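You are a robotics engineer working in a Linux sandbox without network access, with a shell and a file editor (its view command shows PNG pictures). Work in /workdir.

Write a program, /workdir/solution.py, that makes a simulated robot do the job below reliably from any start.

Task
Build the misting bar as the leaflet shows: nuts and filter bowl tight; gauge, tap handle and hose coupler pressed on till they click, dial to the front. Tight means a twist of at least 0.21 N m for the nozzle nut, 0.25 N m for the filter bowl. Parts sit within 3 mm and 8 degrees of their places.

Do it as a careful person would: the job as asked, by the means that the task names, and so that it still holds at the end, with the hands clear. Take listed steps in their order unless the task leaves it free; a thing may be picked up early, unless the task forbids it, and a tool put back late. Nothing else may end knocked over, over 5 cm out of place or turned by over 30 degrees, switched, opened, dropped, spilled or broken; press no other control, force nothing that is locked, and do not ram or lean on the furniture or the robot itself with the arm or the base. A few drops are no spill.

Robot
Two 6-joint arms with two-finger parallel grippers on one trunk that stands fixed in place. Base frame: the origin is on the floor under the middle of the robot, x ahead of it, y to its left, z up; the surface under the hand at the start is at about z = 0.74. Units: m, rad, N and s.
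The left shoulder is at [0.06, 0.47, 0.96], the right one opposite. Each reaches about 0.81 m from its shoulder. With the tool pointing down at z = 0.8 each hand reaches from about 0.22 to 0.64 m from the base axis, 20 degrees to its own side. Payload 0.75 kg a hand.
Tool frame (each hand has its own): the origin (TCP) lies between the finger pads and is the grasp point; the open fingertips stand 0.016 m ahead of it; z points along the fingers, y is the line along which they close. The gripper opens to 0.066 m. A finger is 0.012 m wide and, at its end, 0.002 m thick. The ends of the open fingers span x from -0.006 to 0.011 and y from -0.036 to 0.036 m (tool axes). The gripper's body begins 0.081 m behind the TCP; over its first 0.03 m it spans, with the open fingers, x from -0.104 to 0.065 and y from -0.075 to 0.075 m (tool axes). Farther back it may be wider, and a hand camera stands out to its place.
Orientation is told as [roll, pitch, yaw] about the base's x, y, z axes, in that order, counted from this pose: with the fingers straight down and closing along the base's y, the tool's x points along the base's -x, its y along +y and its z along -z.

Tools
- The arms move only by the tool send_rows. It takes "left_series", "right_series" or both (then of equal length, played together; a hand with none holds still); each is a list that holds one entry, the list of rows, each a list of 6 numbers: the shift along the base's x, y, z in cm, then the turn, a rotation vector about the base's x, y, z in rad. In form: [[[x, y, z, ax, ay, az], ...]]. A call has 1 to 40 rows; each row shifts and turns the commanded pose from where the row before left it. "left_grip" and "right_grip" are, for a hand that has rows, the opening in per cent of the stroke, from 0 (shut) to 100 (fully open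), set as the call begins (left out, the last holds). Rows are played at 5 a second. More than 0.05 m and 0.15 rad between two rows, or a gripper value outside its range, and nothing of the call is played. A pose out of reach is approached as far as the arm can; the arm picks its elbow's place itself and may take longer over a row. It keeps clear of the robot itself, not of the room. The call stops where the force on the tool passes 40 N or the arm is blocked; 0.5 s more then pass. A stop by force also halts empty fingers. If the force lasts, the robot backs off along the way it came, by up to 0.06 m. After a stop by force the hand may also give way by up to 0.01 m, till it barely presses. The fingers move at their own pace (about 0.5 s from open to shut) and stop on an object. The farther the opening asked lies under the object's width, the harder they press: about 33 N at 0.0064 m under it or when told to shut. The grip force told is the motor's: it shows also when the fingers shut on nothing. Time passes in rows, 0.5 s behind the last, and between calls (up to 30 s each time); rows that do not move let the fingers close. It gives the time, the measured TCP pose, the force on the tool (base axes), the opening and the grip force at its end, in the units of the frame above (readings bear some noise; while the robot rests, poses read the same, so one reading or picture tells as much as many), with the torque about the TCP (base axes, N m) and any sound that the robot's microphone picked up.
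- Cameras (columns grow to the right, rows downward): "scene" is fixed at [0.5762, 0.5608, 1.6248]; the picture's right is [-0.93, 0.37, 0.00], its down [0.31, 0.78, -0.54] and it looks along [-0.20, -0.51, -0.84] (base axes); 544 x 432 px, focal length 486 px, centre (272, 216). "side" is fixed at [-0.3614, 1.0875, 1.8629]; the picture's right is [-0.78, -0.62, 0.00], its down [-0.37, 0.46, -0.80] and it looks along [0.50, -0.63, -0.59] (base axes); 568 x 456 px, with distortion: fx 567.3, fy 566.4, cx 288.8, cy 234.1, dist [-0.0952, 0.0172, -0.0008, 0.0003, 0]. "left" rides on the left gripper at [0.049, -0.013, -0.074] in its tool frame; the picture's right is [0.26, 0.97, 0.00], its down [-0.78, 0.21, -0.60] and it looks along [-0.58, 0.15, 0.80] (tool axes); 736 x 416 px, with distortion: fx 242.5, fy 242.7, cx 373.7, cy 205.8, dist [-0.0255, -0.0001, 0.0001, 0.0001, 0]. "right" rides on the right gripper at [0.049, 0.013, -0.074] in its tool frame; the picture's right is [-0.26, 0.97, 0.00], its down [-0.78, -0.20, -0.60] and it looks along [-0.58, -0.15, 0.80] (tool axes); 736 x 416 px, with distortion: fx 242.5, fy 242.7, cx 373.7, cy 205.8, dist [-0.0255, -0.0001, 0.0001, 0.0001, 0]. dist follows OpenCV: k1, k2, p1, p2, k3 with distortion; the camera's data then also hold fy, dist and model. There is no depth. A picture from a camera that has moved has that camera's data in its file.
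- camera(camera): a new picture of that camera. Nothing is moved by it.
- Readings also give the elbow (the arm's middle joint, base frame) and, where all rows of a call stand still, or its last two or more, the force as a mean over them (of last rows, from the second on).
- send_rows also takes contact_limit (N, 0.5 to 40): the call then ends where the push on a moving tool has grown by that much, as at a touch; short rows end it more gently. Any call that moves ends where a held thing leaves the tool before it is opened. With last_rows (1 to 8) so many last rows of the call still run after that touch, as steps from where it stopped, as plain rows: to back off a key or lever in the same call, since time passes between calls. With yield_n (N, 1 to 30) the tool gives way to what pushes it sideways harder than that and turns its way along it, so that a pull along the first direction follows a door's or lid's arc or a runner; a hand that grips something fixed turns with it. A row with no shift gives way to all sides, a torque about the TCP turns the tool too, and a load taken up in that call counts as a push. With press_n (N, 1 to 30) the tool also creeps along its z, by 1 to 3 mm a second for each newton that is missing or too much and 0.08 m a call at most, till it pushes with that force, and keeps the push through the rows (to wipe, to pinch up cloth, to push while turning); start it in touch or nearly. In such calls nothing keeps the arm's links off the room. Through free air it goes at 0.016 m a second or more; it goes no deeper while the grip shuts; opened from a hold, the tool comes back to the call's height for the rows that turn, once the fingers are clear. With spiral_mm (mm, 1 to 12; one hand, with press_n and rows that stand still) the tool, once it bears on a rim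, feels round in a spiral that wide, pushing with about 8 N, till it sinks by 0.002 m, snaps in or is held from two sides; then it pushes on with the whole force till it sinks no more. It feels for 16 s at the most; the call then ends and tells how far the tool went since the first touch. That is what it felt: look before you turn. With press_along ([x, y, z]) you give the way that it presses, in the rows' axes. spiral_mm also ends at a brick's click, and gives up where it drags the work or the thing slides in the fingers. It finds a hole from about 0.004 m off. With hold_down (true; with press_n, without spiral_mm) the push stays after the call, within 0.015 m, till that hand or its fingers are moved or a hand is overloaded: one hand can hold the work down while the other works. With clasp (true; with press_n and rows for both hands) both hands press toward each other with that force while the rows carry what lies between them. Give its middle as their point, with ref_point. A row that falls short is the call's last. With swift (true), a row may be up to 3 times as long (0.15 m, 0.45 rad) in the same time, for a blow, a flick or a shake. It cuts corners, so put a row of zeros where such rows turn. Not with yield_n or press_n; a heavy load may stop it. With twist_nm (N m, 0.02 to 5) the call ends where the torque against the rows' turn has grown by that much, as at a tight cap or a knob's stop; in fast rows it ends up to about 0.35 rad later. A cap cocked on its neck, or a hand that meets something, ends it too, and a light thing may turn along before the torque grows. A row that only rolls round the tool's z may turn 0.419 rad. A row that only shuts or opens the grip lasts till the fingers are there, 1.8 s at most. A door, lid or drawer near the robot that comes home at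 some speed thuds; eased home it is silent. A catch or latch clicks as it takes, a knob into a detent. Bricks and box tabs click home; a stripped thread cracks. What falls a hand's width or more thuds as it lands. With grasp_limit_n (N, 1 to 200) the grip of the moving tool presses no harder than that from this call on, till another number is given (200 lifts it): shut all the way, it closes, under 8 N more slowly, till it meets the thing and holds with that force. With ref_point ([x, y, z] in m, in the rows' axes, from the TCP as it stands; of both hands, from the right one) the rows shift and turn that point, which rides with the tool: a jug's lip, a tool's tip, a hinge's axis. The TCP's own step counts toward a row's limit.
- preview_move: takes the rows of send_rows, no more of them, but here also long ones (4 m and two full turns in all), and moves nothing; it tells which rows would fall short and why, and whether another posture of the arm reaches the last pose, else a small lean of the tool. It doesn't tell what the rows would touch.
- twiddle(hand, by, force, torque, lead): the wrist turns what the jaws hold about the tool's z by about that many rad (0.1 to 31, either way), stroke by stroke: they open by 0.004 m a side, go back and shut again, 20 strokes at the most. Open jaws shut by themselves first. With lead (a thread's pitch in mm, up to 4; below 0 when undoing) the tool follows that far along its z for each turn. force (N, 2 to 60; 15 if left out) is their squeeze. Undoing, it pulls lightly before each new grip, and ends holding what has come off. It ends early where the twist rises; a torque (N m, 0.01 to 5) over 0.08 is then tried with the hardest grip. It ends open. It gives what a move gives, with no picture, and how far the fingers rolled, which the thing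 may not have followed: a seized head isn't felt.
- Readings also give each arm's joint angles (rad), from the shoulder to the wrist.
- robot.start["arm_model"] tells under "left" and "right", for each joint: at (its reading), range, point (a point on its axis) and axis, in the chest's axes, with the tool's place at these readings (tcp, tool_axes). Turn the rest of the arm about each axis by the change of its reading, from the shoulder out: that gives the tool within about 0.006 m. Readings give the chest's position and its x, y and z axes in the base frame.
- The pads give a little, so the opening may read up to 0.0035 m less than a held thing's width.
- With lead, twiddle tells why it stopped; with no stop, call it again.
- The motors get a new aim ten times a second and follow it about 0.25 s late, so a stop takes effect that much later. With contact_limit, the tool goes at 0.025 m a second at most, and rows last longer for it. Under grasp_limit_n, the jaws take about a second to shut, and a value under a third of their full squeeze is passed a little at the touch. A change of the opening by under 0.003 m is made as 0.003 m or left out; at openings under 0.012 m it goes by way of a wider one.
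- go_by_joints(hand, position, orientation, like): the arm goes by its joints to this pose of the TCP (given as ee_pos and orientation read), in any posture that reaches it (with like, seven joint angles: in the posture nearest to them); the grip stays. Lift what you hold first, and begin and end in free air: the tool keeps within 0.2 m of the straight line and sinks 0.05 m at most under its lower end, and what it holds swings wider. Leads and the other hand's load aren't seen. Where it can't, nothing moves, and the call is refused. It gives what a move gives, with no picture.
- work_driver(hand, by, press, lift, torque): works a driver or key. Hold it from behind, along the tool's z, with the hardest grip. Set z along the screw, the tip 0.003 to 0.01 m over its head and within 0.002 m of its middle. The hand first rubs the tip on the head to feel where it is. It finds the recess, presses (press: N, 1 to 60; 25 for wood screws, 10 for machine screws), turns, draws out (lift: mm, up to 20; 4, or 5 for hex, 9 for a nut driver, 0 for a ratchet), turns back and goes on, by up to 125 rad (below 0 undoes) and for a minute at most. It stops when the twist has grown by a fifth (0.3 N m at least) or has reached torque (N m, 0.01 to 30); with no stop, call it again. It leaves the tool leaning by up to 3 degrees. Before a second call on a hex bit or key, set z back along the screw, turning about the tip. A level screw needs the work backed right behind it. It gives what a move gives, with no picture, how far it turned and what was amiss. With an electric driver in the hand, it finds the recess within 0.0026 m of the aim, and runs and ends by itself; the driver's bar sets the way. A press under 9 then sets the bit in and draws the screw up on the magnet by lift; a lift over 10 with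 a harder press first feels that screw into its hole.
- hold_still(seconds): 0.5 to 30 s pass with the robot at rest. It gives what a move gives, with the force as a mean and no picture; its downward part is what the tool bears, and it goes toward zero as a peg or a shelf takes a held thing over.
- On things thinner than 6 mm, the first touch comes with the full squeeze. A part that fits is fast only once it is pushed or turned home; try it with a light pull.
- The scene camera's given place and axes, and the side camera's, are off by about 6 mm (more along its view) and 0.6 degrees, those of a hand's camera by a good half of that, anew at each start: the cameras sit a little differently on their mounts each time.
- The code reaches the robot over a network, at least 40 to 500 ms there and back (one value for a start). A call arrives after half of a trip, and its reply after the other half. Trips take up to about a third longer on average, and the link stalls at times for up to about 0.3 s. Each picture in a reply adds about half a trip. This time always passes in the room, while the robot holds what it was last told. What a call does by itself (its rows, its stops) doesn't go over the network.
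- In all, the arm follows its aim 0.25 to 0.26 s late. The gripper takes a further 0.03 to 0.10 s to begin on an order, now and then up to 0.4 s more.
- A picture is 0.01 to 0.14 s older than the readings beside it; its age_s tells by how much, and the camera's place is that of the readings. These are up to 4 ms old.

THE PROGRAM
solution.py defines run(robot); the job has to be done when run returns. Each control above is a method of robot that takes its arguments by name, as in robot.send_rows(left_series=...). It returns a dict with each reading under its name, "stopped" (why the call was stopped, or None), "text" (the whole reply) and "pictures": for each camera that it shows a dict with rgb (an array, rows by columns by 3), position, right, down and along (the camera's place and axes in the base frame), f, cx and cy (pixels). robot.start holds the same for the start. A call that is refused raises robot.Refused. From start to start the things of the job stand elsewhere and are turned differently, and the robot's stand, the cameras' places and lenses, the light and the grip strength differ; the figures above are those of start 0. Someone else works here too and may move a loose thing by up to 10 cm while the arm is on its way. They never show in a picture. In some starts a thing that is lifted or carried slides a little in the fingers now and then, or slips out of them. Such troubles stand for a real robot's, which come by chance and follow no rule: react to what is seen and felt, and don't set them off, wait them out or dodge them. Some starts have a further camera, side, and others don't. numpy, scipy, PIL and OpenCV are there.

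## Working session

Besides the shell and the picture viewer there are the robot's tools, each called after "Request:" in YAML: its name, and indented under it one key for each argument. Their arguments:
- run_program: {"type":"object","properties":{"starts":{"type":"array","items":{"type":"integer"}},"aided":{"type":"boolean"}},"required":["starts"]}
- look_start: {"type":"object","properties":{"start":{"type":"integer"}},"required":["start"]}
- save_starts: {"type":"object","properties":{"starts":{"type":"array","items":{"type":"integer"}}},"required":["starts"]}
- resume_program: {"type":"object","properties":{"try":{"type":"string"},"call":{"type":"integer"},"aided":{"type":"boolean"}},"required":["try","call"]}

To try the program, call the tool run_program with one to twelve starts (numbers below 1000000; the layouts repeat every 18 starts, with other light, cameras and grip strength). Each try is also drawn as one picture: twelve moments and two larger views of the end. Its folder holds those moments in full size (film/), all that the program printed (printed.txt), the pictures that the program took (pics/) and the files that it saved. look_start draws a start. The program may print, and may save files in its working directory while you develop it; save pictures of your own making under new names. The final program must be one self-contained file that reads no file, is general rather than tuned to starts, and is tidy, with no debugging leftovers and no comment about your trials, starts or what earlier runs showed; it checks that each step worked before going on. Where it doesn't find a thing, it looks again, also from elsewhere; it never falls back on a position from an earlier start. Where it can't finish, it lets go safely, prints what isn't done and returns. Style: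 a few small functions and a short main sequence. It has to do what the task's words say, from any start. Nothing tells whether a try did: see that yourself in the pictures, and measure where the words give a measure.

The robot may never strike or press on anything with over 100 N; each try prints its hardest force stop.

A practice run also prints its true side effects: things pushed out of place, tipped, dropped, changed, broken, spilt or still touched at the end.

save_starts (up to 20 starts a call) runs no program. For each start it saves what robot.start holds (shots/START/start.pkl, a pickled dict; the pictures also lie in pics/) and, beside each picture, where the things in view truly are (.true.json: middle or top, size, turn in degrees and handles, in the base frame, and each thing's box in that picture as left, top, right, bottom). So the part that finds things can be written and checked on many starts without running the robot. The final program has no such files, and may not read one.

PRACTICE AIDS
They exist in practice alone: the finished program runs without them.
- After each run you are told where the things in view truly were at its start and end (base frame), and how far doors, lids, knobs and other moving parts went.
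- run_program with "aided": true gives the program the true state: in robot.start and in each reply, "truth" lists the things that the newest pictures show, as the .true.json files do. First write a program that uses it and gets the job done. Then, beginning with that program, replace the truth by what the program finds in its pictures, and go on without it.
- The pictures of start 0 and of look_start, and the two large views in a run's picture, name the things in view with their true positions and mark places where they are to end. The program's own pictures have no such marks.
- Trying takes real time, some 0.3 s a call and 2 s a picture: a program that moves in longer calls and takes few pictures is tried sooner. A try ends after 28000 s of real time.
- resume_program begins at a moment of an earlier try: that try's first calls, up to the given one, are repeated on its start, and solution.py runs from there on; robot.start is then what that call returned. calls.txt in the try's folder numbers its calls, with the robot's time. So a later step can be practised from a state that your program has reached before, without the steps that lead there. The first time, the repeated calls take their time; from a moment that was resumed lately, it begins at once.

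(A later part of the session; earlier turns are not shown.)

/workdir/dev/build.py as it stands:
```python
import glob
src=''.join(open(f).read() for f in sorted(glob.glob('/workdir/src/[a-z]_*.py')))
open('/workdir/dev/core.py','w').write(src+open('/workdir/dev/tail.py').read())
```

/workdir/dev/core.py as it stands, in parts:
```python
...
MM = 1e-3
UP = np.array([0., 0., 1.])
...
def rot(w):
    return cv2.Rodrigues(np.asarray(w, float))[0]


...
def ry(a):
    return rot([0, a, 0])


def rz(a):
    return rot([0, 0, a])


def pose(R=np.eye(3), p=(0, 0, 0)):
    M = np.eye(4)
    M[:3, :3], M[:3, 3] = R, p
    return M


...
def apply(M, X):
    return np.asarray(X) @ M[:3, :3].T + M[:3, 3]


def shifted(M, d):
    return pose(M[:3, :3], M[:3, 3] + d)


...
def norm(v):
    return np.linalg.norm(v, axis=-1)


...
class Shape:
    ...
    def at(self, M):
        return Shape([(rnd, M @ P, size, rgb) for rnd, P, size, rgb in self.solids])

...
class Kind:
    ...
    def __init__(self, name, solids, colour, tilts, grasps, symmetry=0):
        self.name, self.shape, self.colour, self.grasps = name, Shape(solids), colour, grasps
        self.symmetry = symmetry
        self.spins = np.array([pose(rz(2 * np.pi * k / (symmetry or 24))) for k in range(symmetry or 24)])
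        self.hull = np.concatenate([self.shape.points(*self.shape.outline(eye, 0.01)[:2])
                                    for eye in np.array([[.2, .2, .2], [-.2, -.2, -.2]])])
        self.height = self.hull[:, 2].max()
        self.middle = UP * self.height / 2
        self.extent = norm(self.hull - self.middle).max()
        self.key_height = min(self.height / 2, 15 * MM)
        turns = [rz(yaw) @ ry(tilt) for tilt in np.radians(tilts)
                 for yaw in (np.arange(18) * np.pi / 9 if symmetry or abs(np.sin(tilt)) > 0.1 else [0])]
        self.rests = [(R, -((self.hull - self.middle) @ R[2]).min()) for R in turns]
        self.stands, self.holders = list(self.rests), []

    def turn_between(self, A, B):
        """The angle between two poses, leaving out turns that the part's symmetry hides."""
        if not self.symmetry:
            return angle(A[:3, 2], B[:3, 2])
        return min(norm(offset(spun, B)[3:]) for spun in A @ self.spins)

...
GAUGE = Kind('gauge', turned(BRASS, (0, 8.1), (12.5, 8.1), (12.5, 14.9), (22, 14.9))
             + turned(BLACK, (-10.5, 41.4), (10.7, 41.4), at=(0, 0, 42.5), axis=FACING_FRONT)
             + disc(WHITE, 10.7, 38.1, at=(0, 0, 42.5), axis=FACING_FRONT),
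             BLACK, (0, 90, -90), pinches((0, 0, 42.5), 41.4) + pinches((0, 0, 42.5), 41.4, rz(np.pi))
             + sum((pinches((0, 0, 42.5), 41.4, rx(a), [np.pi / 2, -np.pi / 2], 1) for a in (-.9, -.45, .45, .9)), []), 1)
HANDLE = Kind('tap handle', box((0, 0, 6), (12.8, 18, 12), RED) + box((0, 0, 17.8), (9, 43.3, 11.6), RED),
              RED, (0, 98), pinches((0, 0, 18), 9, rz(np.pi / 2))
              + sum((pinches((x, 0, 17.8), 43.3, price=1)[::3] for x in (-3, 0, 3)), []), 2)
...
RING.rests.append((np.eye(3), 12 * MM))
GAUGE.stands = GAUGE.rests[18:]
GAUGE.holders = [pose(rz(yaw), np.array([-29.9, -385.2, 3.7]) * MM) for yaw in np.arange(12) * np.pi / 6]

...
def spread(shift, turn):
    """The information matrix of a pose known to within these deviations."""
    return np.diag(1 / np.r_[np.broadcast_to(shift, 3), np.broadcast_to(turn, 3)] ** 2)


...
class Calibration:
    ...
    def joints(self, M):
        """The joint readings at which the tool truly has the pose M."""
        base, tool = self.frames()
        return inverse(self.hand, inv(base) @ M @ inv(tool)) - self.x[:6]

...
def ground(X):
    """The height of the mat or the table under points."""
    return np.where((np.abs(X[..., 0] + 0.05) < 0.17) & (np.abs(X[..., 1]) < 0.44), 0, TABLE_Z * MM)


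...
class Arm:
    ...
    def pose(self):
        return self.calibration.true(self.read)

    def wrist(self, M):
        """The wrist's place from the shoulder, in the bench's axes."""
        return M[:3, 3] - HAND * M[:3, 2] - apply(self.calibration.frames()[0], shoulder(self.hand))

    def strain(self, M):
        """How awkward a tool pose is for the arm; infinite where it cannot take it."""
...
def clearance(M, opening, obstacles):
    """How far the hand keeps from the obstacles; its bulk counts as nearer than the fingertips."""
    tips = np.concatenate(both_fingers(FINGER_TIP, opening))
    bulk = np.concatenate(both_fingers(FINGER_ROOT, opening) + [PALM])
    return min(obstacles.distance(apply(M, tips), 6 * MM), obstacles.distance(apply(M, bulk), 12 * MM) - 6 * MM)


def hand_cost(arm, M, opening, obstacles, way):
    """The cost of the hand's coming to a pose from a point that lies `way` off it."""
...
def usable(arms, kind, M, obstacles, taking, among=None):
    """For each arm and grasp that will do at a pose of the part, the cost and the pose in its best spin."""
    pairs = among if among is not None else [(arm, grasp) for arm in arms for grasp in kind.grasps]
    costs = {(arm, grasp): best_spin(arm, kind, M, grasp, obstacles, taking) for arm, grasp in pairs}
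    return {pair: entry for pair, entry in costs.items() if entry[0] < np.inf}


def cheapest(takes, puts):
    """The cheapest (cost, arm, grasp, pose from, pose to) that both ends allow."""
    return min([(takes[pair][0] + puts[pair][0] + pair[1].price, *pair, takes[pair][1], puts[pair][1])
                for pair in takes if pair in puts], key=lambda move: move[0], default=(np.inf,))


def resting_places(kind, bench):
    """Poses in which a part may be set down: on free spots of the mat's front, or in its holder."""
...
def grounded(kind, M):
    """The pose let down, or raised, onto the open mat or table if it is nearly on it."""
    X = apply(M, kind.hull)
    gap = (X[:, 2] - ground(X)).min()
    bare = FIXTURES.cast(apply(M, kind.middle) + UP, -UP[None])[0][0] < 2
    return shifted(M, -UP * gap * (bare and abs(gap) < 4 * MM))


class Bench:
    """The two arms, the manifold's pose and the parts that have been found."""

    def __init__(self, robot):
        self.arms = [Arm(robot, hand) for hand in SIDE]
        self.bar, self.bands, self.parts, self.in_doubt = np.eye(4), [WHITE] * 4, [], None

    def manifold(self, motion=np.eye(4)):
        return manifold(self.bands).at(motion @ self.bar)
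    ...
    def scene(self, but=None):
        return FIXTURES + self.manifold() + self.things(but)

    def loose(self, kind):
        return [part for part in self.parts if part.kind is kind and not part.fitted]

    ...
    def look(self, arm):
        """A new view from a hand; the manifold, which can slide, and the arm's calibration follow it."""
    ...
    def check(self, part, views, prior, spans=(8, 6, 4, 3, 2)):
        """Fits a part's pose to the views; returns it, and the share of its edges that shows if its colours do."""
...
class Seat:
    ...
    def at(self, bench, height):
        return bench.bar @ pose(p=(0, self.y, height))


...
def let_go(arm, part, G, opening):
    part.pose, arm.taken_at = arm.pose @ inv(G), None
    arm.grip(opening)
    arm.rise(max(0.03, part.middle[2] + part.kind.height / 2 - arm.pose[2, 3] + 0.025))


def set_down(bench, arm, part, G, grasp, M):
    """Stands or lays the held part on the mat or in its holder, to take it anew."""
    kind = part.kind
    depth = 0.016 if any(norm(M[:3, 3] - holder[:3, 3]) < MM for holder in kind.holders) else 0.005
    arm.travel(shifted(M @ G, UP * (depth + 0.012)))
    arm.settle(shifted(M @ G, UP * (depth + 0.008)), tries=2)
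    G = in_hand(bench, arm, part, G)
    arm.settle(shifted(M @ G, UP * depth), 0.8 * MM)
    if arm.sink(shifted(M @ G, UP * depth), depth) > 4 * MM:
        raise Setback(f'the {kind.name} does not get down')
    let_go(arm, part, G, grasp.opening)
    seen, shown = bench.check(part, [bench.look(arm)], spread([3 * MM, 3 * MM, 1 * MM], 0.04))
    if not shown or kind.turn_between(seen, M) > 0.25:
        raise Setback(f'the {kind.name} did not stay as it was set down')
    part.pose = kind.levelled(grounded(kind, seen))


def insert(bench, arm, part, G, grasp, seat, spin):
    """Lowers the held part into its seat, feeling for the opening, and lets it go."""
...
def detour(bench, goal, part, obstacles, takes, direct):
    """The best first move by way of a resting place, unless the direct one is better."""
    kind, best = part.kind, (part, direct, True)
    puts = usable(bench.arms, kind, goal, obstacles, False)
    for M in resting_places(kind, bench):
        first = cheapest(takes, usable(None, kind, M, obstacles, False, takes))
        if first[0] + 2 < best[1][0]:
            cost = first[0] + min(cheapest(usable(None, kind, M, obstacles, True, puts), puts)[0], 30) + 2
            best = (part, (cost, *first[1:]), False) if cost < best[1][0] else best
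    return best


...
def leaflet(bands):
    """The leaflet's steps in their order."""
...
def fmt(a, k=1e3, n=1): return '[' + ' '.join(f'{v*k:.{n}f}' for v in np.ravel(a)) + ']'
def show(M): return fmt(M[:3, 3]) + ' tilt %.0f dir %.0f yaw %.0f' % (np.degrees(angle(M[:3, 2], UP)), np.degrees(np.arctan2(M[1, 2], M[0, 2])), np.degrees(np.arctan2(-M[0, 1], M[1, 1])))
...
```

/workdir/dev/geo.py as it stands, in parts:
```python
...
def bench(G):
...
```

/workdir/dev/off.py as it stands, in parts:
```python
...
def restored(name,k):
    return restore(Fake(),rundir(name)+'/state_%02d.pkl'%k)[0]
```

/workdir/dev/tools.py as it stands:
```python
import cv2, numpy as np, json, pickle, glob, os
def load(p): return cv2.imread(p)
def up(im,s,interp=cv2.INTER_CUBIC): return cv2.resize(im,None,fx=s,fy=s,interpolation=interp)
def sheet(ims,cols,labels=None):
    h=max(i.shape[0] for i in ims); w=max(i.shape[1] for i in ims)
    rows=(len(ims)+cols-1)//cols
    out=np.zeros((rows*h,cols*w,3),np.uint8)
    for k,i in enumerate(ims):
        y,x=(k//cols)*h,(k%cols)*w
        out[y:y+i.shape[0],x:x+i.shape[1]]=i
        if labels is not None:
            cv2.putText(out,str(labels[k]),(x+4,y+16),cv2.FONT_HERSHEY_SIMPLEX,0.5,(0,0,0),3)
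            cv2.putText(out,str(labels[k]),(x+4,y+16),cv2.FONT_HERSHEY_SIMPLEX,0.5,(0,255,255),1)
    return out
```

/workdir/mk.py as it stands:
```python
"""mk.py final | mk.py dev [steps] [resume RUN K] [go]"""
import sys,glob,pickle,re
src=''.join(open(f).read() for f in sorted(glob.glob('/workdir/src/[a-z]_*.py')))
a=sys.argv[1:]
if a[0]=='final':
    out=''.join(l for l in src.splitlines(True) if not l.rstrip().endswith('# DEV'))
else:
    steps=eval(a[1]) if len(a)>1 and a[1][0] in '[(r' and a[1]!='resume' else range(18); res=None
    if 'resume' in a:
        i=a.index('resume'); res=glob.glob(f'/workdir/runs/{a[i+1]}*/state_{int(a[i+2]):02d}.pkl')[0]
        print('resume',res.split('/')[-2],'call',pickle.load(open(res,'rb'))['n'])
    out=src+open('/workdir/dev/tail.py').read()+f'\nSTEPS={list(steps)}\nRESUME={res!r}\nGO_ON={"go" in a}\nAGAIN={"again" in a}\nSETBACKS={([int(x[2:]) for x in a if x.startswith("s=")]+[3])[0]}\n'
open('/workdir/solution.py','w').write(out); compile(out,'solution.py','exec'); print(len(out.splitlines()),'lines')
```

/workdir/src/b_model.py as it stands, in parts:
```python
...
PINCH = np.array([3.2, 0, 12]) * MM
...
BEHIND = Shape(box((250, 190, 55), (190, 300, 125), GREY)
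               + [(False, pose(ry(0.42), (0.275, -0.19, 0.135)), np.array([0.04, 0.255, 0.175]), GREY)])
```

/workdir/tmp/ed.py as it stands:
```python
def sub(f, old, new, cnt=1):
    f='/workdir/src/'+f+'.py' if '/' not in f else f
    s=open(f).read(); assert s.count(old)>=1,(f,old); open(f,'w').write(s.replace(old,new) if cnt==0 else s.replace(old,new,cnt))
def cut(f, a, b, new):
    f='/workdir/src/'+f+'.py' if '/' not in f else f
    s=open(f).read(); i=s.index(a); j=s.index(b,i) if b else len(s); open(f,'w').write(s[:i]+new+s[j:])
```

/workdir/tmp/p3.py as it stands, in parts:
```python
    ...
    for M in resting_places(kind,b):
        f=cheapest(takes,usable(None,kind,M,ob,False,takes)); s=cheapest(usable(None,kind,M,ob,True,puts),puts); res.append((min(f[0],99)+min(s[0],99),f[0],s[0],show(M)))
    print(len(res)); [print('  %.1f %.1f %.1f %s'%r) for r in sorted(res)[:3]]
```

View /workdir/start0/pics/000_scene.png

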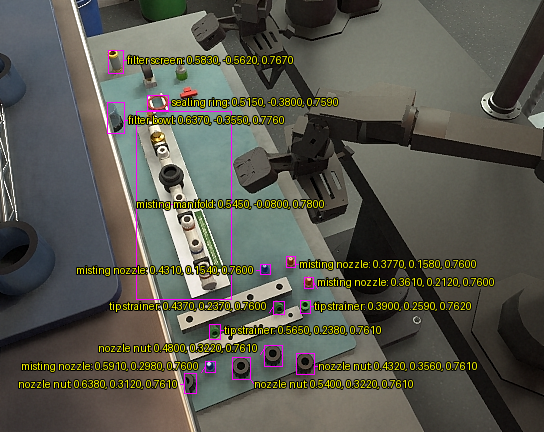

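```bash
cd /workdir; cat > tmp/p4.py <<'E'
import sys; sys.path.insert(0,'/workdir/dev')
from off import *
b=restored(sys.argv[1],int(sys.argv[2])); seat=leaflet(b.bands)[int(sys.argv[2])]; kind=seat.kind; goal=seat.at(b,seat.release)
for part in b.loose(kind):
    ob=b.scene(part)+BEHIND; print(show(part.pose)); print(part.pose[:3,:3].round(2))
    takes=usable(b.arms,kind,part.pose,ob,True)
    for (arm,g),(c,M) in takes.items():
        P=M@g.G
        print(arm.hand,'w%.0f'%(g.width*1e3),'G z',g.G[:3,2].round(2),'pinch',fmt(apply(g.G,PINCH)),'cost %.1f'%c,'tool z',P[:3,2].round(2))
        rows=[]
        for R in resting_places(kind,b):
            if R[2,2]>0.99:
                for spun in R@kind.spins:
                    P=shifted(spun@g.G,UP*3e-3)
                    rows.append((P[2,2],arm.strain(P),clearance(P,g.opening,ob)))
        rows=np.array(rows); print('   n',len(rows),'Pz',rows[:,0].min().round(2),'strain ok',(rows[:,1]<99).sum(),'clear',(rows[:,2].max()*1e3).round(1))
E
OMP_NUM_THREADS=1 python tmp/p4.py 024_4 16
```

```text
[-109.9 -312.9 7.6] tilt 96 dir -83 yaw -83
[[-0.01  0.99  0.11]
 [ 0.11  0.11 -0.99]
 [-0.99  0.   -0.11]]
right w43 G z [ 0.84  0.   -0.54] pinch [-3.0 0.0 17.8] cost 2.0 tool z [-0.07  0.63 -0.78]
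   n 108 Pz -0.54 strain ok 32 clear 5.2
right w43 G z [ 0.9   0.   -0.44] pinch [-3.0 0.0 17.8] cost 1.6 tool z [-0.06  0.53 -0.85]
   n 108 Pz -0.44 strain ok 32 clear -6.3
right w43 G z [ 0.97  0.   -0.22] pinch [-3.0 0.0 17.8] cost 0.9 tool z [-0.04  0.33 -0.94]
   n 108 Pz -0.22 strain ok 20 clear -10.1
right w43 G z [ 1.  0. -0.] pinch [-3.0 0.0 17.8] cost 0.5 tool z [-0.01  0.11 -0.99]
   n 108 Pz -0.0 strain ok 12 clear -10.0
right w43 G z [0.97 0.   0.22] pinch [-3.0 0.0 17.8] cost 0.6 tool z [ 0.01 -0.12 -0.99]
   n 108 Pz 0.22 strain ok 4 clear -14.7
right w43 G z [0.87 0.   0.5 ] pinch [-3.0 0.0 17.8] cost 1.5 tool z [ 0.05 -0.4  -0.91]
   n 108 Pz 0.5 strain ok 0 clear -14.2
right w43 G z [0.64 0.   0.77] pinch [-3.0 0.0 17.8] cost 3.1 tool z [ 0.08 -0.69 -0.72]
   n 108 Pz 0.77 strain ok 0 clear -16.0
right w43 G z [ 0.97  0.   -0.22] pinch [0.0 0.0 17.8] cost 2.9 tool z [-0.04  0.33 -0.94]
   n 108 Pz -0.22 strain ok 22 clear -10.1
right w43 G z [ 1.  0. -0.] pinch [0.0 0.0 17.8] cost 2.0 tool z [-0.01  0.11 -0.99]
   n 108 Pz -0.0 strain ok 14 clear -13.0
right w43 G z [0.97 0.   0.22] pinch [0.0 0.0 17.8] cost 2.2 tool z [ 0.01 -0.12 -0.99]
   n 108 Pz 0.22 strain ok 4 clear -14.7
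right w43 G z [-0.97  0.   -0.22] pinch [0.0 0.0 17.8] cost 3.3 tool z [-0.04  0.33 -0.94]
   n 108 Pz -0.22 strain ok 24 clear -0.8
right w43 G z [-1.  0. -0.] pinch [0.0 0.0 17.8] cost 2.0 tool z [-0.01  0.11 -0.99]
   n 108 Pz -0.0 strain ok 18 clear -10.5
right w43 G z [-0.97  0.    0.22] pinch [0.0 0.0 17.8] cost 1.9 tool z [ 0.01 -0.12 -0.99]
   n 108 Pz 0.22 strain ok 8 clear -11.3
right w43 G z [-0.87  0.    0.5 ] pinch [0.0 0.0 17.8] cost 3.0 tool z [ 0.05 -0.4  -0.91]
   n 108 Pz 0.5 strain ok 0 clear -15.8
right w43 G z [-0.77  0.   -0.64] pinch [3.0 0.0 17.8] cost 3.1 tool z [-0.08  0.72 -0.69]
   n 108 Pz -0.64 strain ok 38 clear 6.0
right w43 G z [-0.84  0.   -0.54] pinch [3.0 0.0 17.8] cost 2.7 tool z [-0.07  0.63 -0.78]
   n 108 Pz -0.54 strain ok 38 clear 6.0
right w43 G z [-0.9   0.   -0.44] pinch [3.0 0.0 17.8] cost 2.2 tool z [-0.06  0.53 -0.85]
   n 108 Pz -0.44 strain ok 34 clear 6.0
right w43 G z [-0.97  0.   -0.22] pinch [3.0 0.0 17.8] cost 1.3 tool z [-0.04  0.33 -0.94]
   n 108 Pz -0.22 strain ok 24 clear 1.4
right w43 G z [-1.  0. -0.] pinch [3.0 0.0 17.8] cost 0.5 tool z [-0.01  0.11 -0.99]
   n 108 Pz -0.0 strain ok 18 clear -10.0
right w43 G z [-0.97  0.    0.22] pinch [3.0 0.0 17.8] cost 0.3 tool z [ 0.01 -0.12 -0.99]
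   n 108 Pz 0.22 strain ok 8 clear -11.3
right w43 G z [-0.87  0.    0.5 ] pinch [3.0 0.0 17.8] cost 1.0 tool z [ 0.05 -0.4  -0.91]
   n 108 Pz 0.5 strain ok 0 clear -15.8
```

```bash
cd /workdir; cat > tmp/p5.py <<'E'
import sys; sys.path.insert(0,'/workdir/dev')
from off import *
b=restored(sys.argv[1],int(sys.argv[2])); seat=leaflet(b.bands)[int(sys.argv[2])]; kind=seat.kind; goal=seat.at(b,seat.release)
for part in b.loose(kind):
    ob=b.scene(part)+BEHIND
    takes=usable(b.arms,kind,part.pose,ob,True)
    for (arm,g),(c,M) in takes.items():
        if g.G[2,2]>-0.6: continue
        for R in resting_places(kind,b):
            if R[2,2]>0.99:
                for spun in (R@kind.spins)[:1]:
                    P=shifted(spun@g.G,UP*3e-3)
                    print(fmt(R[:3,3]),P[:3,2].round(2),'%.1f'%arm.strain(P),'%.1f'%(clearance(P,g.opening,ob)*1e3),'%.1f'%hand_cost(arm,P,g.opening,ob,0.04*UP), arm.calibration.joints(P).round(2), '%.3f'%norm(arm.wrist(P)))
E
OMP_NUM_THREADS=1 python tmp/p5.py 024_4 16
```

```text
[-160.0 150.0 0.0] [-0.77  0.   -0.64] inf -7.4 inf [0.97 1.45 0.2  0.78 1.97 1.16] 0.712
[-160.0 150.0 0.0] [-0.72 -0.26 -0.64] inf -9.4 inf [1.02 1.45 0.2  0.64 2.16 0.91] 0.755
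[-160.0 150.0 0.0] [-0.59 -0.49 -0.64] inf -13.4 inf [1.09 1.45 0.2  0.43 2.3  0.6 ] 0.785
[-160.0 150.0 0.0] [-0.38 -0.66 -0.64] inf -13.4 inf [1.16 1.44 0.2  0.16 2.37 0.23] 0.800
[-160.0 150.0 0.0] [-0.13 -0.75 -0.64] inf -11.9 inf [ 1.23  1.44  0.2  -0.14  2.37 -0.16] 0.799
[-160.0 150.0 0.0] [ 0.13 -0.75 -0.64] inf -13.4 inf [ 1.3   1.45  0.2  -0.41  2.28 -0.52] 0.782
[-160.0 150.0 0.0] [ 0.38 -0.66 -0.64] inf -7.4 inf [ 1.37  1.45  0.2  -0.61  2.14 -0.82] 0.750
[-160.0 150.0 0.0] [ 0.59 -0.49 -0.64] inf -4.4 inf [ 1.42  1.45  0.2  -0.74  1.94 -1.07] 0.706
[-160.0 150.0 0.0] [ 0.72 -0.26 -0.64] inf 4.7 inf [ 1.45  1.46  0.2  -0.82  1.71 -1.29] 0.653
[-160.0 150.0 0.0] [ 0.77 -0.   -0.64] inf 6.0 inf [ 1.46  1.28  0.59 -0.88  1.32 -1.34] 0.595
[-160.0 150.0 0.0] [ 0.72  0.26 -0.64] inf 4.7 inf [ 1.43  1.01  1.15 -1.08  0.87 -1.27] 0.539
[-160.0 150.0 0.0] [ 0.59  0.49 -0.64] inf -4.4 inf [ 1.35  0.88  1.43 -1.4   0.51 -1.21] 0.495
[-160.0 150.0 0.0] [ 0.38  0.66 -0.64] inf -7.4 inf [ 1.24  0.82  1.56 -2.11  0.2  -0.79] 0.470
[-160.0 150.0 0.0] [ 0.13  0.75 -0.64] 2.1 -7.4 inf [1.12 0.82 1.56 2.02 0.23 1.03] 0.472
[-160.0 150.0 0.0] [-0.13  0.75 -0.64] 0.7 -7.4 inf [1.01 0.89 1.4  1.4  0.55 1.35] 0.499
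[-160.0 150.0 0.0] [-0.38  0.66 -0.64] 0.9 -9.2 inf [0.95 1.03 1.1  1.1  0.92 1.41] 0.546
[-160.0 150.0 0.0] [-0.59  0.49 -0.64] inf -8.6 inf [0.92 1.35 0.43 0.92 1.4  1.51] 0.602
[-160.0 150.0 0.0] [-0.72  0.26 -0.64] inf -8.6 inf [0.93 1.46 0.2  0.87 1.74 1.38] 0.659
[-160.0 0.0 0.0] [-0.77  0.   -0.64] inf -16.5 inf [0.83 1.27 0.6  0.67 1.89 0.9 ] 0.594
[-160.0 0.0 0.0] [-0.72 -0.26 -0.64] inf -13.7 inf [0.9  1.46 0.2  0.55 2.21 0.77] 0.631
[-160.0 0.0 0.0] [-0.59 -0.49 -0.64] inf -8.6 inf [0.98 1.46 0.2  0.33 2.32 0.46] 0.655
[-160.0 0.0 0.0] [-0.38 -0.66 -0.64] inf -7.9 inf [1.07 1.46 0.2  0.06 2.37 0.11] 0.665
[-160.0 0.0 0.0] [-0.13 -0.75 -0.64] inf -7.4 inf [ 1.16  1.46  0.2  -0.21  2.34 -0.25] 0.659
[-160.0 0.0 0.0] [ 0.13 -0.75 -0.64] inf -7.4 inf [ 1.24  1.46  0.2  -0.45  2.24 -0.58] 0.638
[-160.0 0.0 0.0] [ 0.38 -0.66 -0.64] inf -7.4 inf [ 1.32  1.39  0.36 -0.6   2.03 -0.8 ] 0.604
[-160.0 0.0 0.0] [ 0.59 -0.49 -0.64] inf -4.4 inf [ 1.38  1.08  1.   -0.7   1.6  -0.8 ] 0.559
[-160.0 0.0 0.0] [ 0.72 -0.26 -0.64] inf 4.7 inf [ 1.42  0.91  1.38 -0.88  1.28 -0.83] 0.504
[-160.0 0.0 0.0] [ 0.77 -0.   -0.64] inf 6.0 inf [ 1.42  0.77  1.69 -1.14  0.99 -0.8 ] 0.447
[-160.0 0.0 0.0] [ 0.72  0.26 -0.64] inf 4.7 inf [ 1.38  0.67  1.93 -1.54  0.73 -0.68] 0.392
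[-160.0 0.0 0.0] [ 0.59  0.49 -0.64] inf -4.4 inf [ 1.27  0.6   2.11 -2.18  0.56 -0.4 ] 0.351
[-160.0 0.0 0.0] [ 0.38  0.66 -0.64] inf -7.4 inf [ 1.1   0.57  2.18 -3.    0.49  0.01] 0.333
[-160.0 0.0 0.0] [ 0.13  0.75 -0.64] 1.8 -7.4 inf [0.93 0.59 2.14 2.43 0.53 0.43] 0.344
[-160.0 0.0 0.0] [-0.13  0.75 -0.64] 0.9 -7.4 inf [0.81 0.64 1.98 1.73 0.68 0.75] 0.380
[-160.0 0.0 0.0] [-0.38  0.66 -0.64] 0.5 -7.9 inf [0.74 0.74 1.75 1.28 0.92 0.91] 0.433
[-160.0 0.0 0.0] [-0.59  0.49 -0.64] 0.3 -26.1 inf [0.74 0.87 1.46 0.99 1.2  0.96] 0.490
[-160.0 0.0 0.0] [-0.72  0.26 -0.64] 0.7 -11.4 inf [0.77 1.03 1.1  0.8  1.52 0.94] 0.546
[-160.0 -150.0 0.0] [-0.77  0.   -0.64] 0.1 -8.6 inf [0.62 0.88 1.44 0.5  1.6  0.51] 0.494
[-160.0 -150.0 0.0] [-0.72 -0.26 -0.64] 0.1 -11.7 inf [0.72 0.95 1.27 0.32 1.76 0.37] 0.522
[-160.0 -150.0 0.0] [-0.59 -0.49 -0.64] 0.3 -15.0 inf [0.83 1.   1.17 0.14 1.85 0.18] 0.536
[-160.0 -150.0 0.0] [-0.38 -0.66 -0.64] 0.3 -12.0 inf [ 0.94  1.    1.16 -0.05  1.86 -0.02] 0.538
[-160.0 -150.0 0.0] [-0.13 -0.75 -0.64] 0.1 -7.4 inf [ 1.04  0.96  1.25 -0.24  1.78 -0.21] 0.525
[-160.0 -150.0 0.0] [ 0.13 -0.75 -0.64] 0.1 -7.4 inf [ 1.15  0.89  1.41 -0.41  1.63 -0.36] 0.499
[-160.0 -150.0 0.0] [ 0.38 -0.66 -0.64] inf -7.4 inf [ 1.24  0.8   1.62 -0.59  1.44 -0.46] 0.461
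[-160.0 -150.0 0.0] [ 0.59 -0.49 -0.64] inf -4.4 inf [ 1.31  0.7   1.84 -0.8   1.23 -0.51] 0.413
[-160.0 -150.0 0.0] [ 0.72 -0.26 -0.64] inf 4.7 inf [ 1.36  0.61  2.08 -1.08  1.03 -0.47] 0.358
[-160.0 -150.0 0.0] [ 0.77 -0.   -0.64] inf 6.0 inf [ 1.35  0.53  2.3  -1.49  0.86 -0.34] 0.301
[-160.0 -150.0 0.0] [ 0.72  0.26 -0.64] inf 4.7 inf [ 1.26  0.48  2.5  -2.06  0.79 -0.13] 0.249
[-160.0 -150.0 0.0] [ 0.59  0.49 -0.64] inf -4.4 inf [ 1.05  0.46  2.62 -2.72  0.83  0.03] 0.215
[-160.0 -150.0 0.0] [ 0.38  0.66 -0.64] inf -7.4 inf [0.77 0.46 2.63 2.89 0.83 0.08] 0.212
[-160.0 -150.0 0.0] [ 0.13  0.75 -0.64] 1.6 -7.4 inf [0.55 0.47 2.52 2.22 0.79 0.22] 0.242
[-160.0 -150.0 0.0] [-0.13  0.75 -0.64] 0.8 -7.4 inf [0.44 0.52 2.34 1.62 0.84 0.44] 0.292
[-160.0 -150.0 0.0] [-0.38  0.66 -0.64] 0.4 -7.4 inf [0.42 0.59 2.12 1.19 1.   0.59] 0.349
[-160.0 -150.0 0.0] [-0.59  0.49 -0.64] 0.3 -7.4 inf [0.46 0.69 1.88 0.89 1.2  0.63] 0.404
[-160.0 -150.0 0.0] [-0.72  0.26 -0.64] 0.2 -7.8 inf [0.53 0.78 1.65 0.68 1.41 0.6 ] 0.454
```

```bash
cd /workdir/tmp; python - <<'E'
from ed import *
sub('b_parts',"""        turns = [rz(yaw) @ ry(tilt) for tilt in np.radians(tilts)
                 for yaw in (np.arange(18) * np.pi / 9 if symmetry or abs(np.sin(tilt)) > 0.1 else [0])]
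        self.rests = [(R, -((self.hull - self.middle) @ R[2]).min()) for R in turns]
        self.stands, self.holders = list(self.rests), []
""","""        self.rests, self.stands, self.holders = self.tilted(tilts), self.tilted(tilts), []

    def tilted(self, tilts):
        \"\"\"The part's turns at these tilts and all headings, each with its middle's height over the ground.\"\"\"
        turns = [rz(yaw) @ ry(tilt) for tilt in np.radians(tilts)
                 for yaw in (np.arange(18) * np.pi / 9 if self.symmetry or abs(np.sin(tilt)) > 0.1 else [0])]
        return [(R, -((self.hull - self.middle) @ R[2]).min()) for R in turns]
""")
sub('b_parts',"GAUGE.stands = GAUGE.rests[18:]\n","HANDLE.stands += HANDLE.tilted([14])\nGAUGE.stands = GAUGE.tilted([90, -90])\n")
sub('h_bench',"class Bench:",'''def settled(kind, M):
    """The pose into which a part falls when it is let go on its foot's edge."""
    return grounded(kind, pose(rot(np.cross(M[:3, 2], UP)) @ M[:3, :3], M[:3, 3])) if M[2, 2] > 0.9 else M


class Bench:''')
sub('i_job',"""    let_go(arm, part, G, grasp.opening)
    seen, shown = bench.check(part, [bench.look(arm)], spread([3 * MM, 3 * MM, 1 * MM], 0.04))
    if not shown or kind.turn_between(seen, M) > 0.25:""","""    let_go(arm, part, G, grasp.opening)
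    part.pose = settled(kind, part.pose)
    seen, shown = bench.check(part, [bench.look(arm)], spread([3 * MM, 3 * MM, 1 * MM], 0.04))
    if not shown or kind.turn_between(seen, settled(kind, M)) > 0.25:""")
sub('i_job',"""            cost = first[0] + min(cheapest(usable(None, kind, M, obstacles, True, puts), puts)[0], 30) + 2
""","""            second = cheapest(usable(None, kind, settled(kind, M), obstacles, True, puts), puts)
            cost = first[0] + min(second[0], 30) + 2
""")
sub('/workdir/tmp/p3.py',"s=cheapest(usable(None,kind,M,ob,True,puts),puts)","s=cheapest(usable(None,kind,settled(kind,M),ob,True,puts),puts)")
E
cd ..; time OMP_NUM_THREADS=1 python tmp/p3.py 024_4 16; ls runs/024_*/state*; for s in 13 9; do OMP_NUM_THREADS=1 python tmp/p3.py 024_$s 16; done
```

```text
[-109.9 -312.9 7.6] tilt 96 dir -83 yaw -83
takes r l-103 w43 c0.3, r l-90 w43 c0.5, r l90 w43 c0.5, r l103 w43 c0.6, r l77 w43 c0.9, r l-120 w43 c1.0, r l-77 w43 c1.3, r l120 w43 c1.5, r l64 w43 c1.6, r l-103 w43 c1.9, r l57 w43 c2.0, r l90 w43 c2.0, r l-90 w43 c2.0, r l-64 w43 c2.2, r l103 w43 c2.2, r l-57 w43 c2.7, r l77 w43 c2.9, r l-120 w43 c3.0, r l140 w43 c3.1, r l-50 w43 c3.1, r l-77 w43 c3.3
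puts r l0 w9 c0.1, r l0 w9 c0.1, r l-12 w9 c0.1, r l-12 w9 c0.1, r l12 w9 c0.2, r l12 w9 c0.2, r l24 w9 c0.5, r l24 w9 c0.5, r l-24 w9 c0.6, r l-24 w9 c0.6, r l-34 w9 c1.0, r l-34 w9 c1.0, r l34 w9 c1.0, r l34 w9 c1.0, r l-42 w9 c1.4, r l-42 w9 c1.4, r l42 w9 c1.6, r l42 w9 c1.6, r l-50 w9 c1.9, r l-50 w9 c1.9, r l50 w9 c2.2, r l50 w9 c2.2, r l-57 w9 c2.4, r l-57 w9 c2.4, r l57 w9 c2.7, r l57 w9 c2.7, r l64 w9 c3.3, r l64
162
  4.6 4.6 0.1 [-157.8 -151.8 1.5] tilt 14 dir 140 yaw 140
  4.7 4.5 0.2 [-159.5 -147.2 1.5] tilt 14 dir -100 yaw -100
  4.7 4.6 0.1 [-160.5 -147.2 1.5] tilt 14 dir -80 yaw -80
runs/024_start13/state_12.pkl
runs/024_start2/state_12.pkl
runs/024_start2/state_13.pkl
runs/024_start2/state_14.pkl
runs/024_start2/state_15.pkl
runs/024_start4/state_12.pkl
runs/024_start4/state_13.pkl
runs/024_start4/state_14.pkl
runs/024_start4/state_15.pkl
runs/024_start4/state_16.pkl
runs/024_start4/state_17.pkl
runs/024_start9/state_12.pkl
real	0m34.937s
user	0m27.809s
sys	0m7.109s
Traceback (most recent call last):
  File "/workdir/tmp/p3.py", line 3, in <module>
    b=restored(sys.argv[1],int(sys.argv[2])); seat=leaflet(b.bands)[int(sys.argv[2])]; kind=seat.kind; goal=seat.at(b,seat.release)
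  File "/workdir/dev/off.py", line 32, in restored
    return restore(Fake(),rundir(name)+'/state_%02d.pkl'%k)[0]
           ~~~~~~~^^^^^^^^^^^^^^^^^^^^^^^^^^^^^^^^^^^^^^^^^
  File "/workdir/dev/core.py", line 1641, in restore
    d = pickle.load(open(file, 'rb')); bench = Bench(robot); bench.bar, bench.bands = d['bar'], d['bands']; DEV['n'] = d['n']; DEV['limit'] += d['n']
                    ~~~~^^^^^^^^^^^^
FileNotFoundError: [Errno 2] No such file or directory: '/workdir/runs/024_start13/state_16.pkl'
Traceback (most recent call last):
  File "/workdir/tmp/p3.py", line 3, in <module>
    b=restored(sys.argv[1],int(sys.argv[2])); seat=leaflet(b.bands)[int(sys.argv[2])]; kind=seat.kind; goal=seat.at(b,seat.release)
  File "/workdir/dev/off.py", line 32, in restored
    return restore(Fake(),rundir(name)+'/state_%02d.pkl'%k)[0]
           ~~~~~~~^^^^^^^^^^^^^^^^^^^^^^^^^^^^^^^^^^^^^^^^^
  File "/workdir/dev/core.py", line 1641, in restore
    d = pickle.load(open(file, 'rb')); bench = Bench(robot); bench.bar, bench.bands = d['bar'], d['bands']; DEV['n'] = d['n']; DEV['limit'] += d['n']
                    ~~~~^^^^^^^^^^^^
FileNotFoundError: [Errno 2] No such file or directory: '/workdir/runs/024_start9/state_16.pkl'
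```

```bash
cd /workdir; python mk.py dev "range(18)" go s=6
```

```text
1670 lines
```

Request:
run_program:
  starts: [0,2,4,8,13,15]

```text
start 0: the program ran to its end; ended at 2378 s after 1323 calls; force stops 0; side effects: none; picture: runs/025_start0/film.png
truly, at the start (base frame, m): misting manifold middle [0.545, -0.08, 0.78], turned -90.0 degrees; tip strainer middle [0.39, 0.259, 0.762], turned 159.0 degrees; misting nozzle middle [0.377, 0.158, 0.76], turned -176.0 degrees; tip strainer middle [0.437, 0.237, 0.76], turned 154.0 degrees; misting nozzle middle [0.431, 0.154, 0.76], turned -37.0 degrees; tip strainer middle [0.565, 0.238, 0.761], turned 68.0 degrees; misting nozzle middle [0.361, 0.212, 0.76], turned -118.0 degrees; tip strainer middle [0.647, 0.194, 0.762], turned 134.0 degrees; misting nozzle middle [0.591, 0.298, 0.76], turned 14.0 degrees; sealing ring middle [0.515, -0.38, 0.759], turned -90.0 degrees; filter screen middle [0.583, -0.562, 0.767], turned 117.0 degrees; nozzle nut middle [0.432, 0.356, 0.761], turned -164.0 degrees; nozzle nut middle [0.48, 0.322, 0.761], turned -90.0 degrees; nozzle nut middle [0.54, 0.322, 0.761], turned -90.0 degrees; nozzle nut middle [0.638, 0.312, 0.761], turned 12.0 degrees; filter bowl middle [0.637, -0.355, 0.776], turned 174.0 degrees
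truly, at the end (base frame, m): misting manifold middle [0.49, -0.072, 0.78], turned -77.0 degrees; tip strainer middle [0.444, 0.135, 0.803], turned 172.0 degrees; misting nozzle middle [0.47, 0.021, 0.823], turned 92.0 degrees; tip strainer middle [0.47, 0.022, 0.803], turned 11.0 degrees; misting nozzle middle [0.482, -0.035, 0.823], turned -116.0 degrees; tip strainer middle [0.456, 0.078, 0.803], turned -47.0 degrees; misting nozzle middle [0.444, 0.135, 0.823], turned -94.0 degrees; tip strainer middle [0.482, -0.035, 0.803], turned 145.0 degrees; misting nozzle middle [0.456, 0.079, 0.823], turned -5.0 degrees; sealing ring middle [0.499, -0.106, 0.796], turned -9.0 degrees; filter screen middle [0.498, -0.105, 0.821], turned 161.0 degrees; nozzle nut middle [0.482, -0.035, 0.811], turned -78.0 degrees; nozzle nut middle [0.469, 0.022, 0.811], turned -98.0 degrees; nozzle nut middle [0.444, 0.135, 0.811], turned 90.0 degrees; nozzle nut middle [0.457, 0.079, 0.811], turned -25.0 degrees; filter bowl middle [0.498, -0.106, 0.826], turned -165.0 degrees
the left arm was stopped: stopped in row 7 (left hand): the held thing left the tool; the commanded pose is now the measured one
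the gauge does not go in
the gauge is not where it was seen
the gauge does not get down

start 2: the program ran to its end; ended at 2253 s after 1207 calls; force stops 0; side effects: none; picture: runs/025_start2/film.png
truly, at the start (base frame, m): misting manifold middle [0.495, -0.08, 0.78], turned -90.0 degrees; tip strainer middle [0.346, 0.163, 0.762], turned -74.0 degrees; misting nozzle middle [0.324, 0.311, 0.76], turned 91.0 degrees; tip strainer middle [0.512, 0.241, 0.762], turned 154.0 degrees; misting nozzle middle [0.6, 0.232, 0.76], turned 37.0 degrees; tip strainer middle [0.596, 0.184, 0.762], turned -159.0 degrees; misting nozzle middle [0.319, 0.27, 0.76], turned -158.0 degrees; tip strainer middle [0.473, 0.238, 0.76], turned 67.0 degrees; misting nozzle middle [0.519, 0.298, 0.756], turned 173.0 degrees; sealing ring middle [0.465, -0.38, 0.759], turned -90.0 degrees; filter screen middle [0.52, -0.542, 0.767], turned 62.0 degrees; nozzle nut middle [0.315, 0.21, 0.761], turned -162.0 degrees; nozzle nut middle [0.434, 0.313, 0.761], turned 25.0 degrees; nozzle nut middle [0.49, 0.322, 0.761], turned -90.0 degrees; nozzle nut middle [0.599, 0.292, 0.761], turned 12.0 degrees; filter bowl middle [0.324, -0.367, 0.776], turned 178.0 degrees
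truly, at the end (base frame, m): misting manifold middle [0.451, -0.078, 0.78], turned -80.0 degrees; tip strainer middle [0.414, 0.13, 0.803], turned -50.0 degrees; misting nozzle middle [0.414, 0.131, 0.823], turned 100.0 degrees; tip strainer middle [0.424, 0.074, 0.803], turned -172.0 degrees; misting nozzle middle [0.424, 0.074, 0.823], turned 30.0 degrees; tip strainer middle [0.434, 0.016, 0.803], turned -166.0 degrees; misting nozzle middle [0.434, 0.016, 0.823], turned -17.0 degrees; tip strainer middle [0.444, -0.04, 0.803], turned -45.0 degrees; misting nozzle middle [0.444, -0.04, 0.823], turned 110.0 degrees; sealing ring middle [0.457, -0.112, 0.796], turned -49.0 degrees; filter screen middle [0.458, -0.112, 0.821], turned 120.0 degrees; nozzle nut middle [0.414, 0.131, 0.811], turned -154.0 degrees; nozzle nut middle [0.424, 0.074, 0.811], turned 3.0 degrees; nozzle nut middle [0.445, -0.041, 0.811], turned -89.0 degrees; nozzle nut middle [0.434, 0.017, 0.811], turned -46.0 degrees; filter bowl middle [0.458, -0.112, 0.826], turned -175.0 degrees
the blue nozzle does not sit in its place
the nozzle nut is not where it was seen
the gauge does not get down
the gauge does not get down
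the gauge does not get down

start 4: the program ran to its end; ended at 948 s after 450 calls; force stops 0; side effects: none; picture: runs/025_start4/film.png
truly, at the start (base frame, m): misting manifold middle [0.445, -0.03, 0.78], turned -90.0 degrees; tip strainer middle [0.31, 0.409, 0.762], turned 147.0 degrees; misting nozzle middle [0.269, 0.406, 0.76], turned 122.0 degrees; tip strainer middle [0.296, 0.283, 0.762], turned -10.0 degrees; misting nozzle middle [0.276, 0.359, 0.76], turned 93.0 degrees; tip strainer middle [0.296, 0.33, 0.762], turned -10.0 degrees; misting nozzle middle [0.535, 0.313, 0.76], turned -36.0 degrees; tip strainer middle [0.329, 0.223, 0.762], turned 79.0 degrees; misting nozzle middle [0.536, 0.203, 0.76], turned -18.0 degrees; sealing ring middle [0.415, -0.33, 0.759], turned -90.0 degrees; filter screen middle [0.454, -0.396, 0.775], turned -80.0 degrees; nozzle nut middle [0.273, 0.212, 0.761], turned 58.0 degrees; nozzle nut middle [0.38, 0.372, 0.761], turned -90.0 degrees; nozzle nut middle [0.44, 0.372, 0.761], turned -90.0 degrees; nozzle nut middle [0.5, 0.372, 0.761], turned -90.0 degrees; filter bowl middle [0.318, -0.261, 0.776], turned -177.0 degrees
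truly, at the end (base frame, m): misting manifold middle [0.445, -0.03, 0.78], turned -90.0 degrees; tip strainer middle [0.446, 0.124, 0.803], turned 115.0 degrees; misting nozzle middle [0.445, 0.182, 0.823], turned 107.0 degrees; tip strainer middle [0.445, 0.067, 0.803], turned -10.0 degrees; misting nozzle middle [0.446, 0.124, 0.823], turned -32.0 degrees; tip strainer middle [0.445, 0.182, 0.803], turned -10.0 degrees; misting nozzle middle [0.444, 0.067, 0.823], turned -81.0 degrees; tip strainer middle [0.445, 0.007, 0.803], turned 108.0 degrees; misting nozzle middle [0.536, 0.203, 0.76], turned -18.0 degrees; sealing ring middle [0.415, -0.33, 0.759], turned -90.0 degrees; filter screen middle [0.454, -0.396, 0.775], turned -80.0 degrees; nozzle nut middle [0.273, 0.212, 0.761], turned 58.0 degrees; nozzle nut middle [0.38, 0.372, 0.761], turned -90.0 degrees; nozzle nut middle [0.44, 0.372, 0.761], turned -90.0 degrees; nozzle nut middle [0.5, 0.372, 0.761], turned -90.0 degrees; filter bowl middle [0.318, -0.261, 0.776], turned -177.0 degrees
the blue nozzle does not show in the hand as it was taken
the left hand does not get to its place
no orange nozzle is to be seen
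no orange nozzle is to be seen
no orange nozzle is to be seen
no orange nozzle is to be seen
no orange nozzle is to be seen
ABORT setbacks

start 8: the program ran to its end; ended at 705 s after 280 calls; force stops 0; side effects: mist strainer is still touched; picture: runs/025_start8/film.png
truly, at the start (base frame, m): misting manifold middle [0.495, 0.07, 0.78], turned -90.0 degrees; tip strainer middle [0.328, 0.378, 0.756], turned 70.0 degrees; misting nozzle middle [0.437, 0.459, 0.76], turned 144.0 degrees; tip strainer middle [0.402, 0.385, 0.762], turned -56.0 degrees; misting nozzle middle [0.501, 0.388, 0.76], turned 144.0 degrees; tip strainer middle [0.305, 0.387, 0.762], turned 101.0 degrees; misting nozzle middle [0.425, 0.504, 0.76], turned -97.0 degrees; tip strainer middle [0.308, 0.462, 0.762], turned 58.0 degrees; misting nozzle middle [0.59, 0.38, 0.76], turned -4.0 degrees; sealing ring middle [0.465, -0.23, 0.759], turned -90.0 degrees; filter screen middle [0.573, -0.353, 0.775], turned -91.0 degrees; nozzle nut middle [0.315, 0.509, 0.761], turned 109.0 degrees; nozzle nut middle [0.499, 0.468, 0.761], turned -148.0 degrees; nozzle nut middle [0.405, 0.301, 0.761], turned 1.0 degrees; nozzle nut middle [0.55, 0.472, 0.761], turned -90.0 degrees; filter bowl middle [0.555, -0.23, 0.776], turned -90.0 degrees
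truly, at the end (base frame, m): misting manifold middle [0.495, 0.07, 0.78], turned -90.0 degrees; tip strainer middle [0.328, 0.378, 0.756], turned 70.0 degrees; misting nozzle middle [0.437, 0.459, 0.76], turned 144.0 degrees; tip strainer middle [0.495, 0.224, 0.803], turned 5.0 degrees; misting nozzle middle [0.501, 0.388, 0.76], turned 144.0 degrees; tip strainer middle [0.494, 0.282, 0.803], turned 87.0 degrees; misting nozzle middle [0.425, 0.504, 0.76], turned -97.0 degrees; tip strainer middle [0.495, 0.166, 0.828], turned 26.0 degrees; misting nozzle middle [0.59, 0.38, 0.76], turned -4.0 degrees; sealing ring middle [0.465, -0.23, 0.759], turned -90.0 degrees; filter screen middle [0.573, -0.353, 0.775], turned -91.0 degrees; nozzle nut middle [0.315, 0.509, 0.761], turned 109.0 degrees; nozzle nut middle [0.499, 0.468, 0.761], turned -148.0 degrees; nozzle nut middle [0.405, 0.301, 0.761], turned 1.0 degrees; nozzle nut middle [0.55, 0.472, 0.761], turned -90.0 degrees; filter bowl middle [0.555, -0.23, 0.776], turned -90.0 degrees
the tip strainer does not show in the hand as it was taken
the tip strainer does not show in the hand as it was taken
the tip strainer does not show in the hand as it was taken
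the tip strainer does not show in the hand as it was taken
the tip strainer does not show in the hand as it was taken
the tip strainer does not show in the hand as it was taken
the tip strainer does not show in the hand as it was taken
ABORT setbacks

start 13: the program ran to its end; ended at 2227 s after 1130 calls; force stops 0; side effects: none; picture: runs/025_start13/film.png
truly, at the start (base frame, m): misting manifold middle [0.484, -0.126, 0.78], turned -90.0 degrees; tip strainer middle [0.323, 0.12, 0.762], turned 56.0 degrees; misting nozzle middle [0.351, 0.289, 0.76], turned -4.0 degrees; tip strainer middle [0.518, 0.265, 0.762], turned -85.0 degrees; misting nozzle middle [0.412, 0.125, 0.76], turned -2.0 degrees; tip strainer middle [0.469, 0.283, 0.762], turned -112.0 degrees; misting nozzle middle [0.375, 0.108, 0.76], turned -116.0 degrees; tip strainer middle [0.571, 0.135, 0.762], turned 81.0 degrees; misting nozzle middle [0.36, 0.252, 0.756], turned 55.0 degrees; sealing ring middle [0.453, -0.426, 0.759], turned -90.0 degrees; filter screen middle [0.558, -0.616, 0.767], turned 118.0 degrees; nozzle nut middle [0.566, 0.303, 0.761], turned 66.0 degrees; nozzle nut middle [0.419, 0.276, 0.761], turned -90.0 degrees; nozzle nut middle [0.581, 0.2, 0.761], turned 169.0 degrees; nozzle nut middle [0.308, 0.282, 0.761], turned -11.0 degrees; filter bowl middle [0.305, -0.44, 0.776], turned 180.0 degrees
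truly, at the end (base frame, m): misting manifold middle [0.446, -0.128, 0.78], turned -80.0 degrees; tip strainer middle [0.421, 0.024, 0.803], turned -146.0 degrees; misting nozzle middle [0.431, -0.033, 0.823], turned 122.0 degrees; tip strainer middle [0.431, -0.033, 0.803], turned -3.0 degrees; misting nozzle middle [0.421, 0.024, 0.823], turned 50.0 degrees; tip strainer middle [0.411, 0.081, 0.803], turned -115.0 degrees; misting nozzle middle [0.411, 0.081, 0.823], turned -107.0 degrees; tip strainer middle [0.439, -0.091, 0.803], turned -10.0 degrees; misting nozzle middle [0.44, -0.09, 0.823], turned -176.0 degrees; sealing ring middle [0.453, -0.162, 0.796], turned -49.0 degrees; filter screen middle [0.453, -0.162, 0.821], turned 173.0 degrees; nozzle nut middle [0.42, 0.024, 0.811], turned 22.0 degrees; nozzle nut middle [0.411, 0.081, 0.811], turned -111.0 degrees; nozzle nut middle [0.43, -0.033, 0.811], turned 115.0 degrees; nozzle nut middle [0.44, -0.091, 0.811], turned 71.0 degrees; filter bowl middle [0.452, -0.163, 0.826], turned -165.0 degrees
the tip strainer is not where it was seen
the orange nozzle was missed
the blue nozzle does not show in the hand as it was taken
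the blue nozzle does not show in the hand as it was taken
the nozzle nut does not sit in its place

start 15: the program ran to its end; ended at 2017 s after 1031 calls; force stops 0; side effects: mist nut is still touched; picture: runs/025_start15/film.png
truly, at the start (base frame, m): misting manifold middle [0.536, -0.067, 0.78], turned -92.0 degrees; tip strainer middle [0.577, 0.355, 0.762], turned 180.0 degrees; misting nozzle middle [0.38, 0.258, 0.756], turned -73.0 degrees; tip strainer middle [0.362, 0.191, 0.762], turned 144.0 degrees; misting nozzle middle [0.645, 0.325, 0.76], turned -43.0 degrees; tip strainer middle [0.374, 0.32, 0.762], turned 64.0 degrees; misting nozzle middle [0.563, 0.25, 0.759], turned 160.0 degrees; tip strainer middle [0.637, 0.175, 0.762], turned 70.0 degrees; misting nozzle middle [0.582, 0.306, 0.76], turned 26.0 degrees; sealing ring middle [0.497, -0.366, 0.759], turned -92.0 degrees; filter screen middle [0.621, -0.557, 0.767], turned -91.0 degrees; nozzle nut middle [0.437, 0.171, 0.761], turned 156.0 degrees; nozzle nut middle [0.484, 0.337, 0.761], turned -92.0 degrees; nozzle nut middle [0.534, 0.356, 0.761], turned 28.0 degrees; nozzle nut middle [0.652, 0.279, 0.761], turned 83.0 degrees; filter bowl middle [0.609, -0.383, 0.776], turned 172.0 degrees
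truly, at the end (base frame, m): misting manifold middle [0.516, -0.063, 0.78], turned -87.0 degrees; tip strainer middle [0.506, 0.09, 0.803], turned 157.0 degrees; misting nozzle middle [0.509, 0.033, 0.823], turned 169.0 degrees; tip strainer middle [0.504, 0.148, 0.803], turned 165.0 degrees; misting nozzle middle [0.506, 0.09, 0.823], turned -61.0 degrees; tip strainer middle [0.514, -0.025, 0.803], turned -162.0 degrees; misting nozzle middle [0.504, 0.148, 0.823], turned 122.0 degrees; tip strainer middle [0.51, 0.033, 0.803], turned 62.0 degrees; misting nozzle middle [0.513, -0.025, 0.823], turned 77.0 degrees; sealing ring middle [0.496, -0.366, 0.759], turned -92.0 degrees; filter screen middle [0.621, -0.557, 0.767], turned -91.0 degrees; nozzle nut middle [0.537, 0.085, 0.859], turned 153.0 degrees; nozzle nut middle [0.538, 0.09, 0.769], turned 91.0 degrees; nozzle nut middle [0.504, 0.148, 0.811], turned 3.0 degrees; nozzle nut middle [0.507, 0.09, 0.814], turned -115.0 degrees; filter bowl middle [0.608, -0.383, 0.776], turned 172.0 degrees
the orange nozzle does not show in the hand as it was taken
the left hand does not get to its place
the left hand does not get to its place
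the nozzle nut does not go in
the nozzle nut does not sit in its place
the left hand does not get to its place
the nozzle nut does not go in
ABORT setbacks
```

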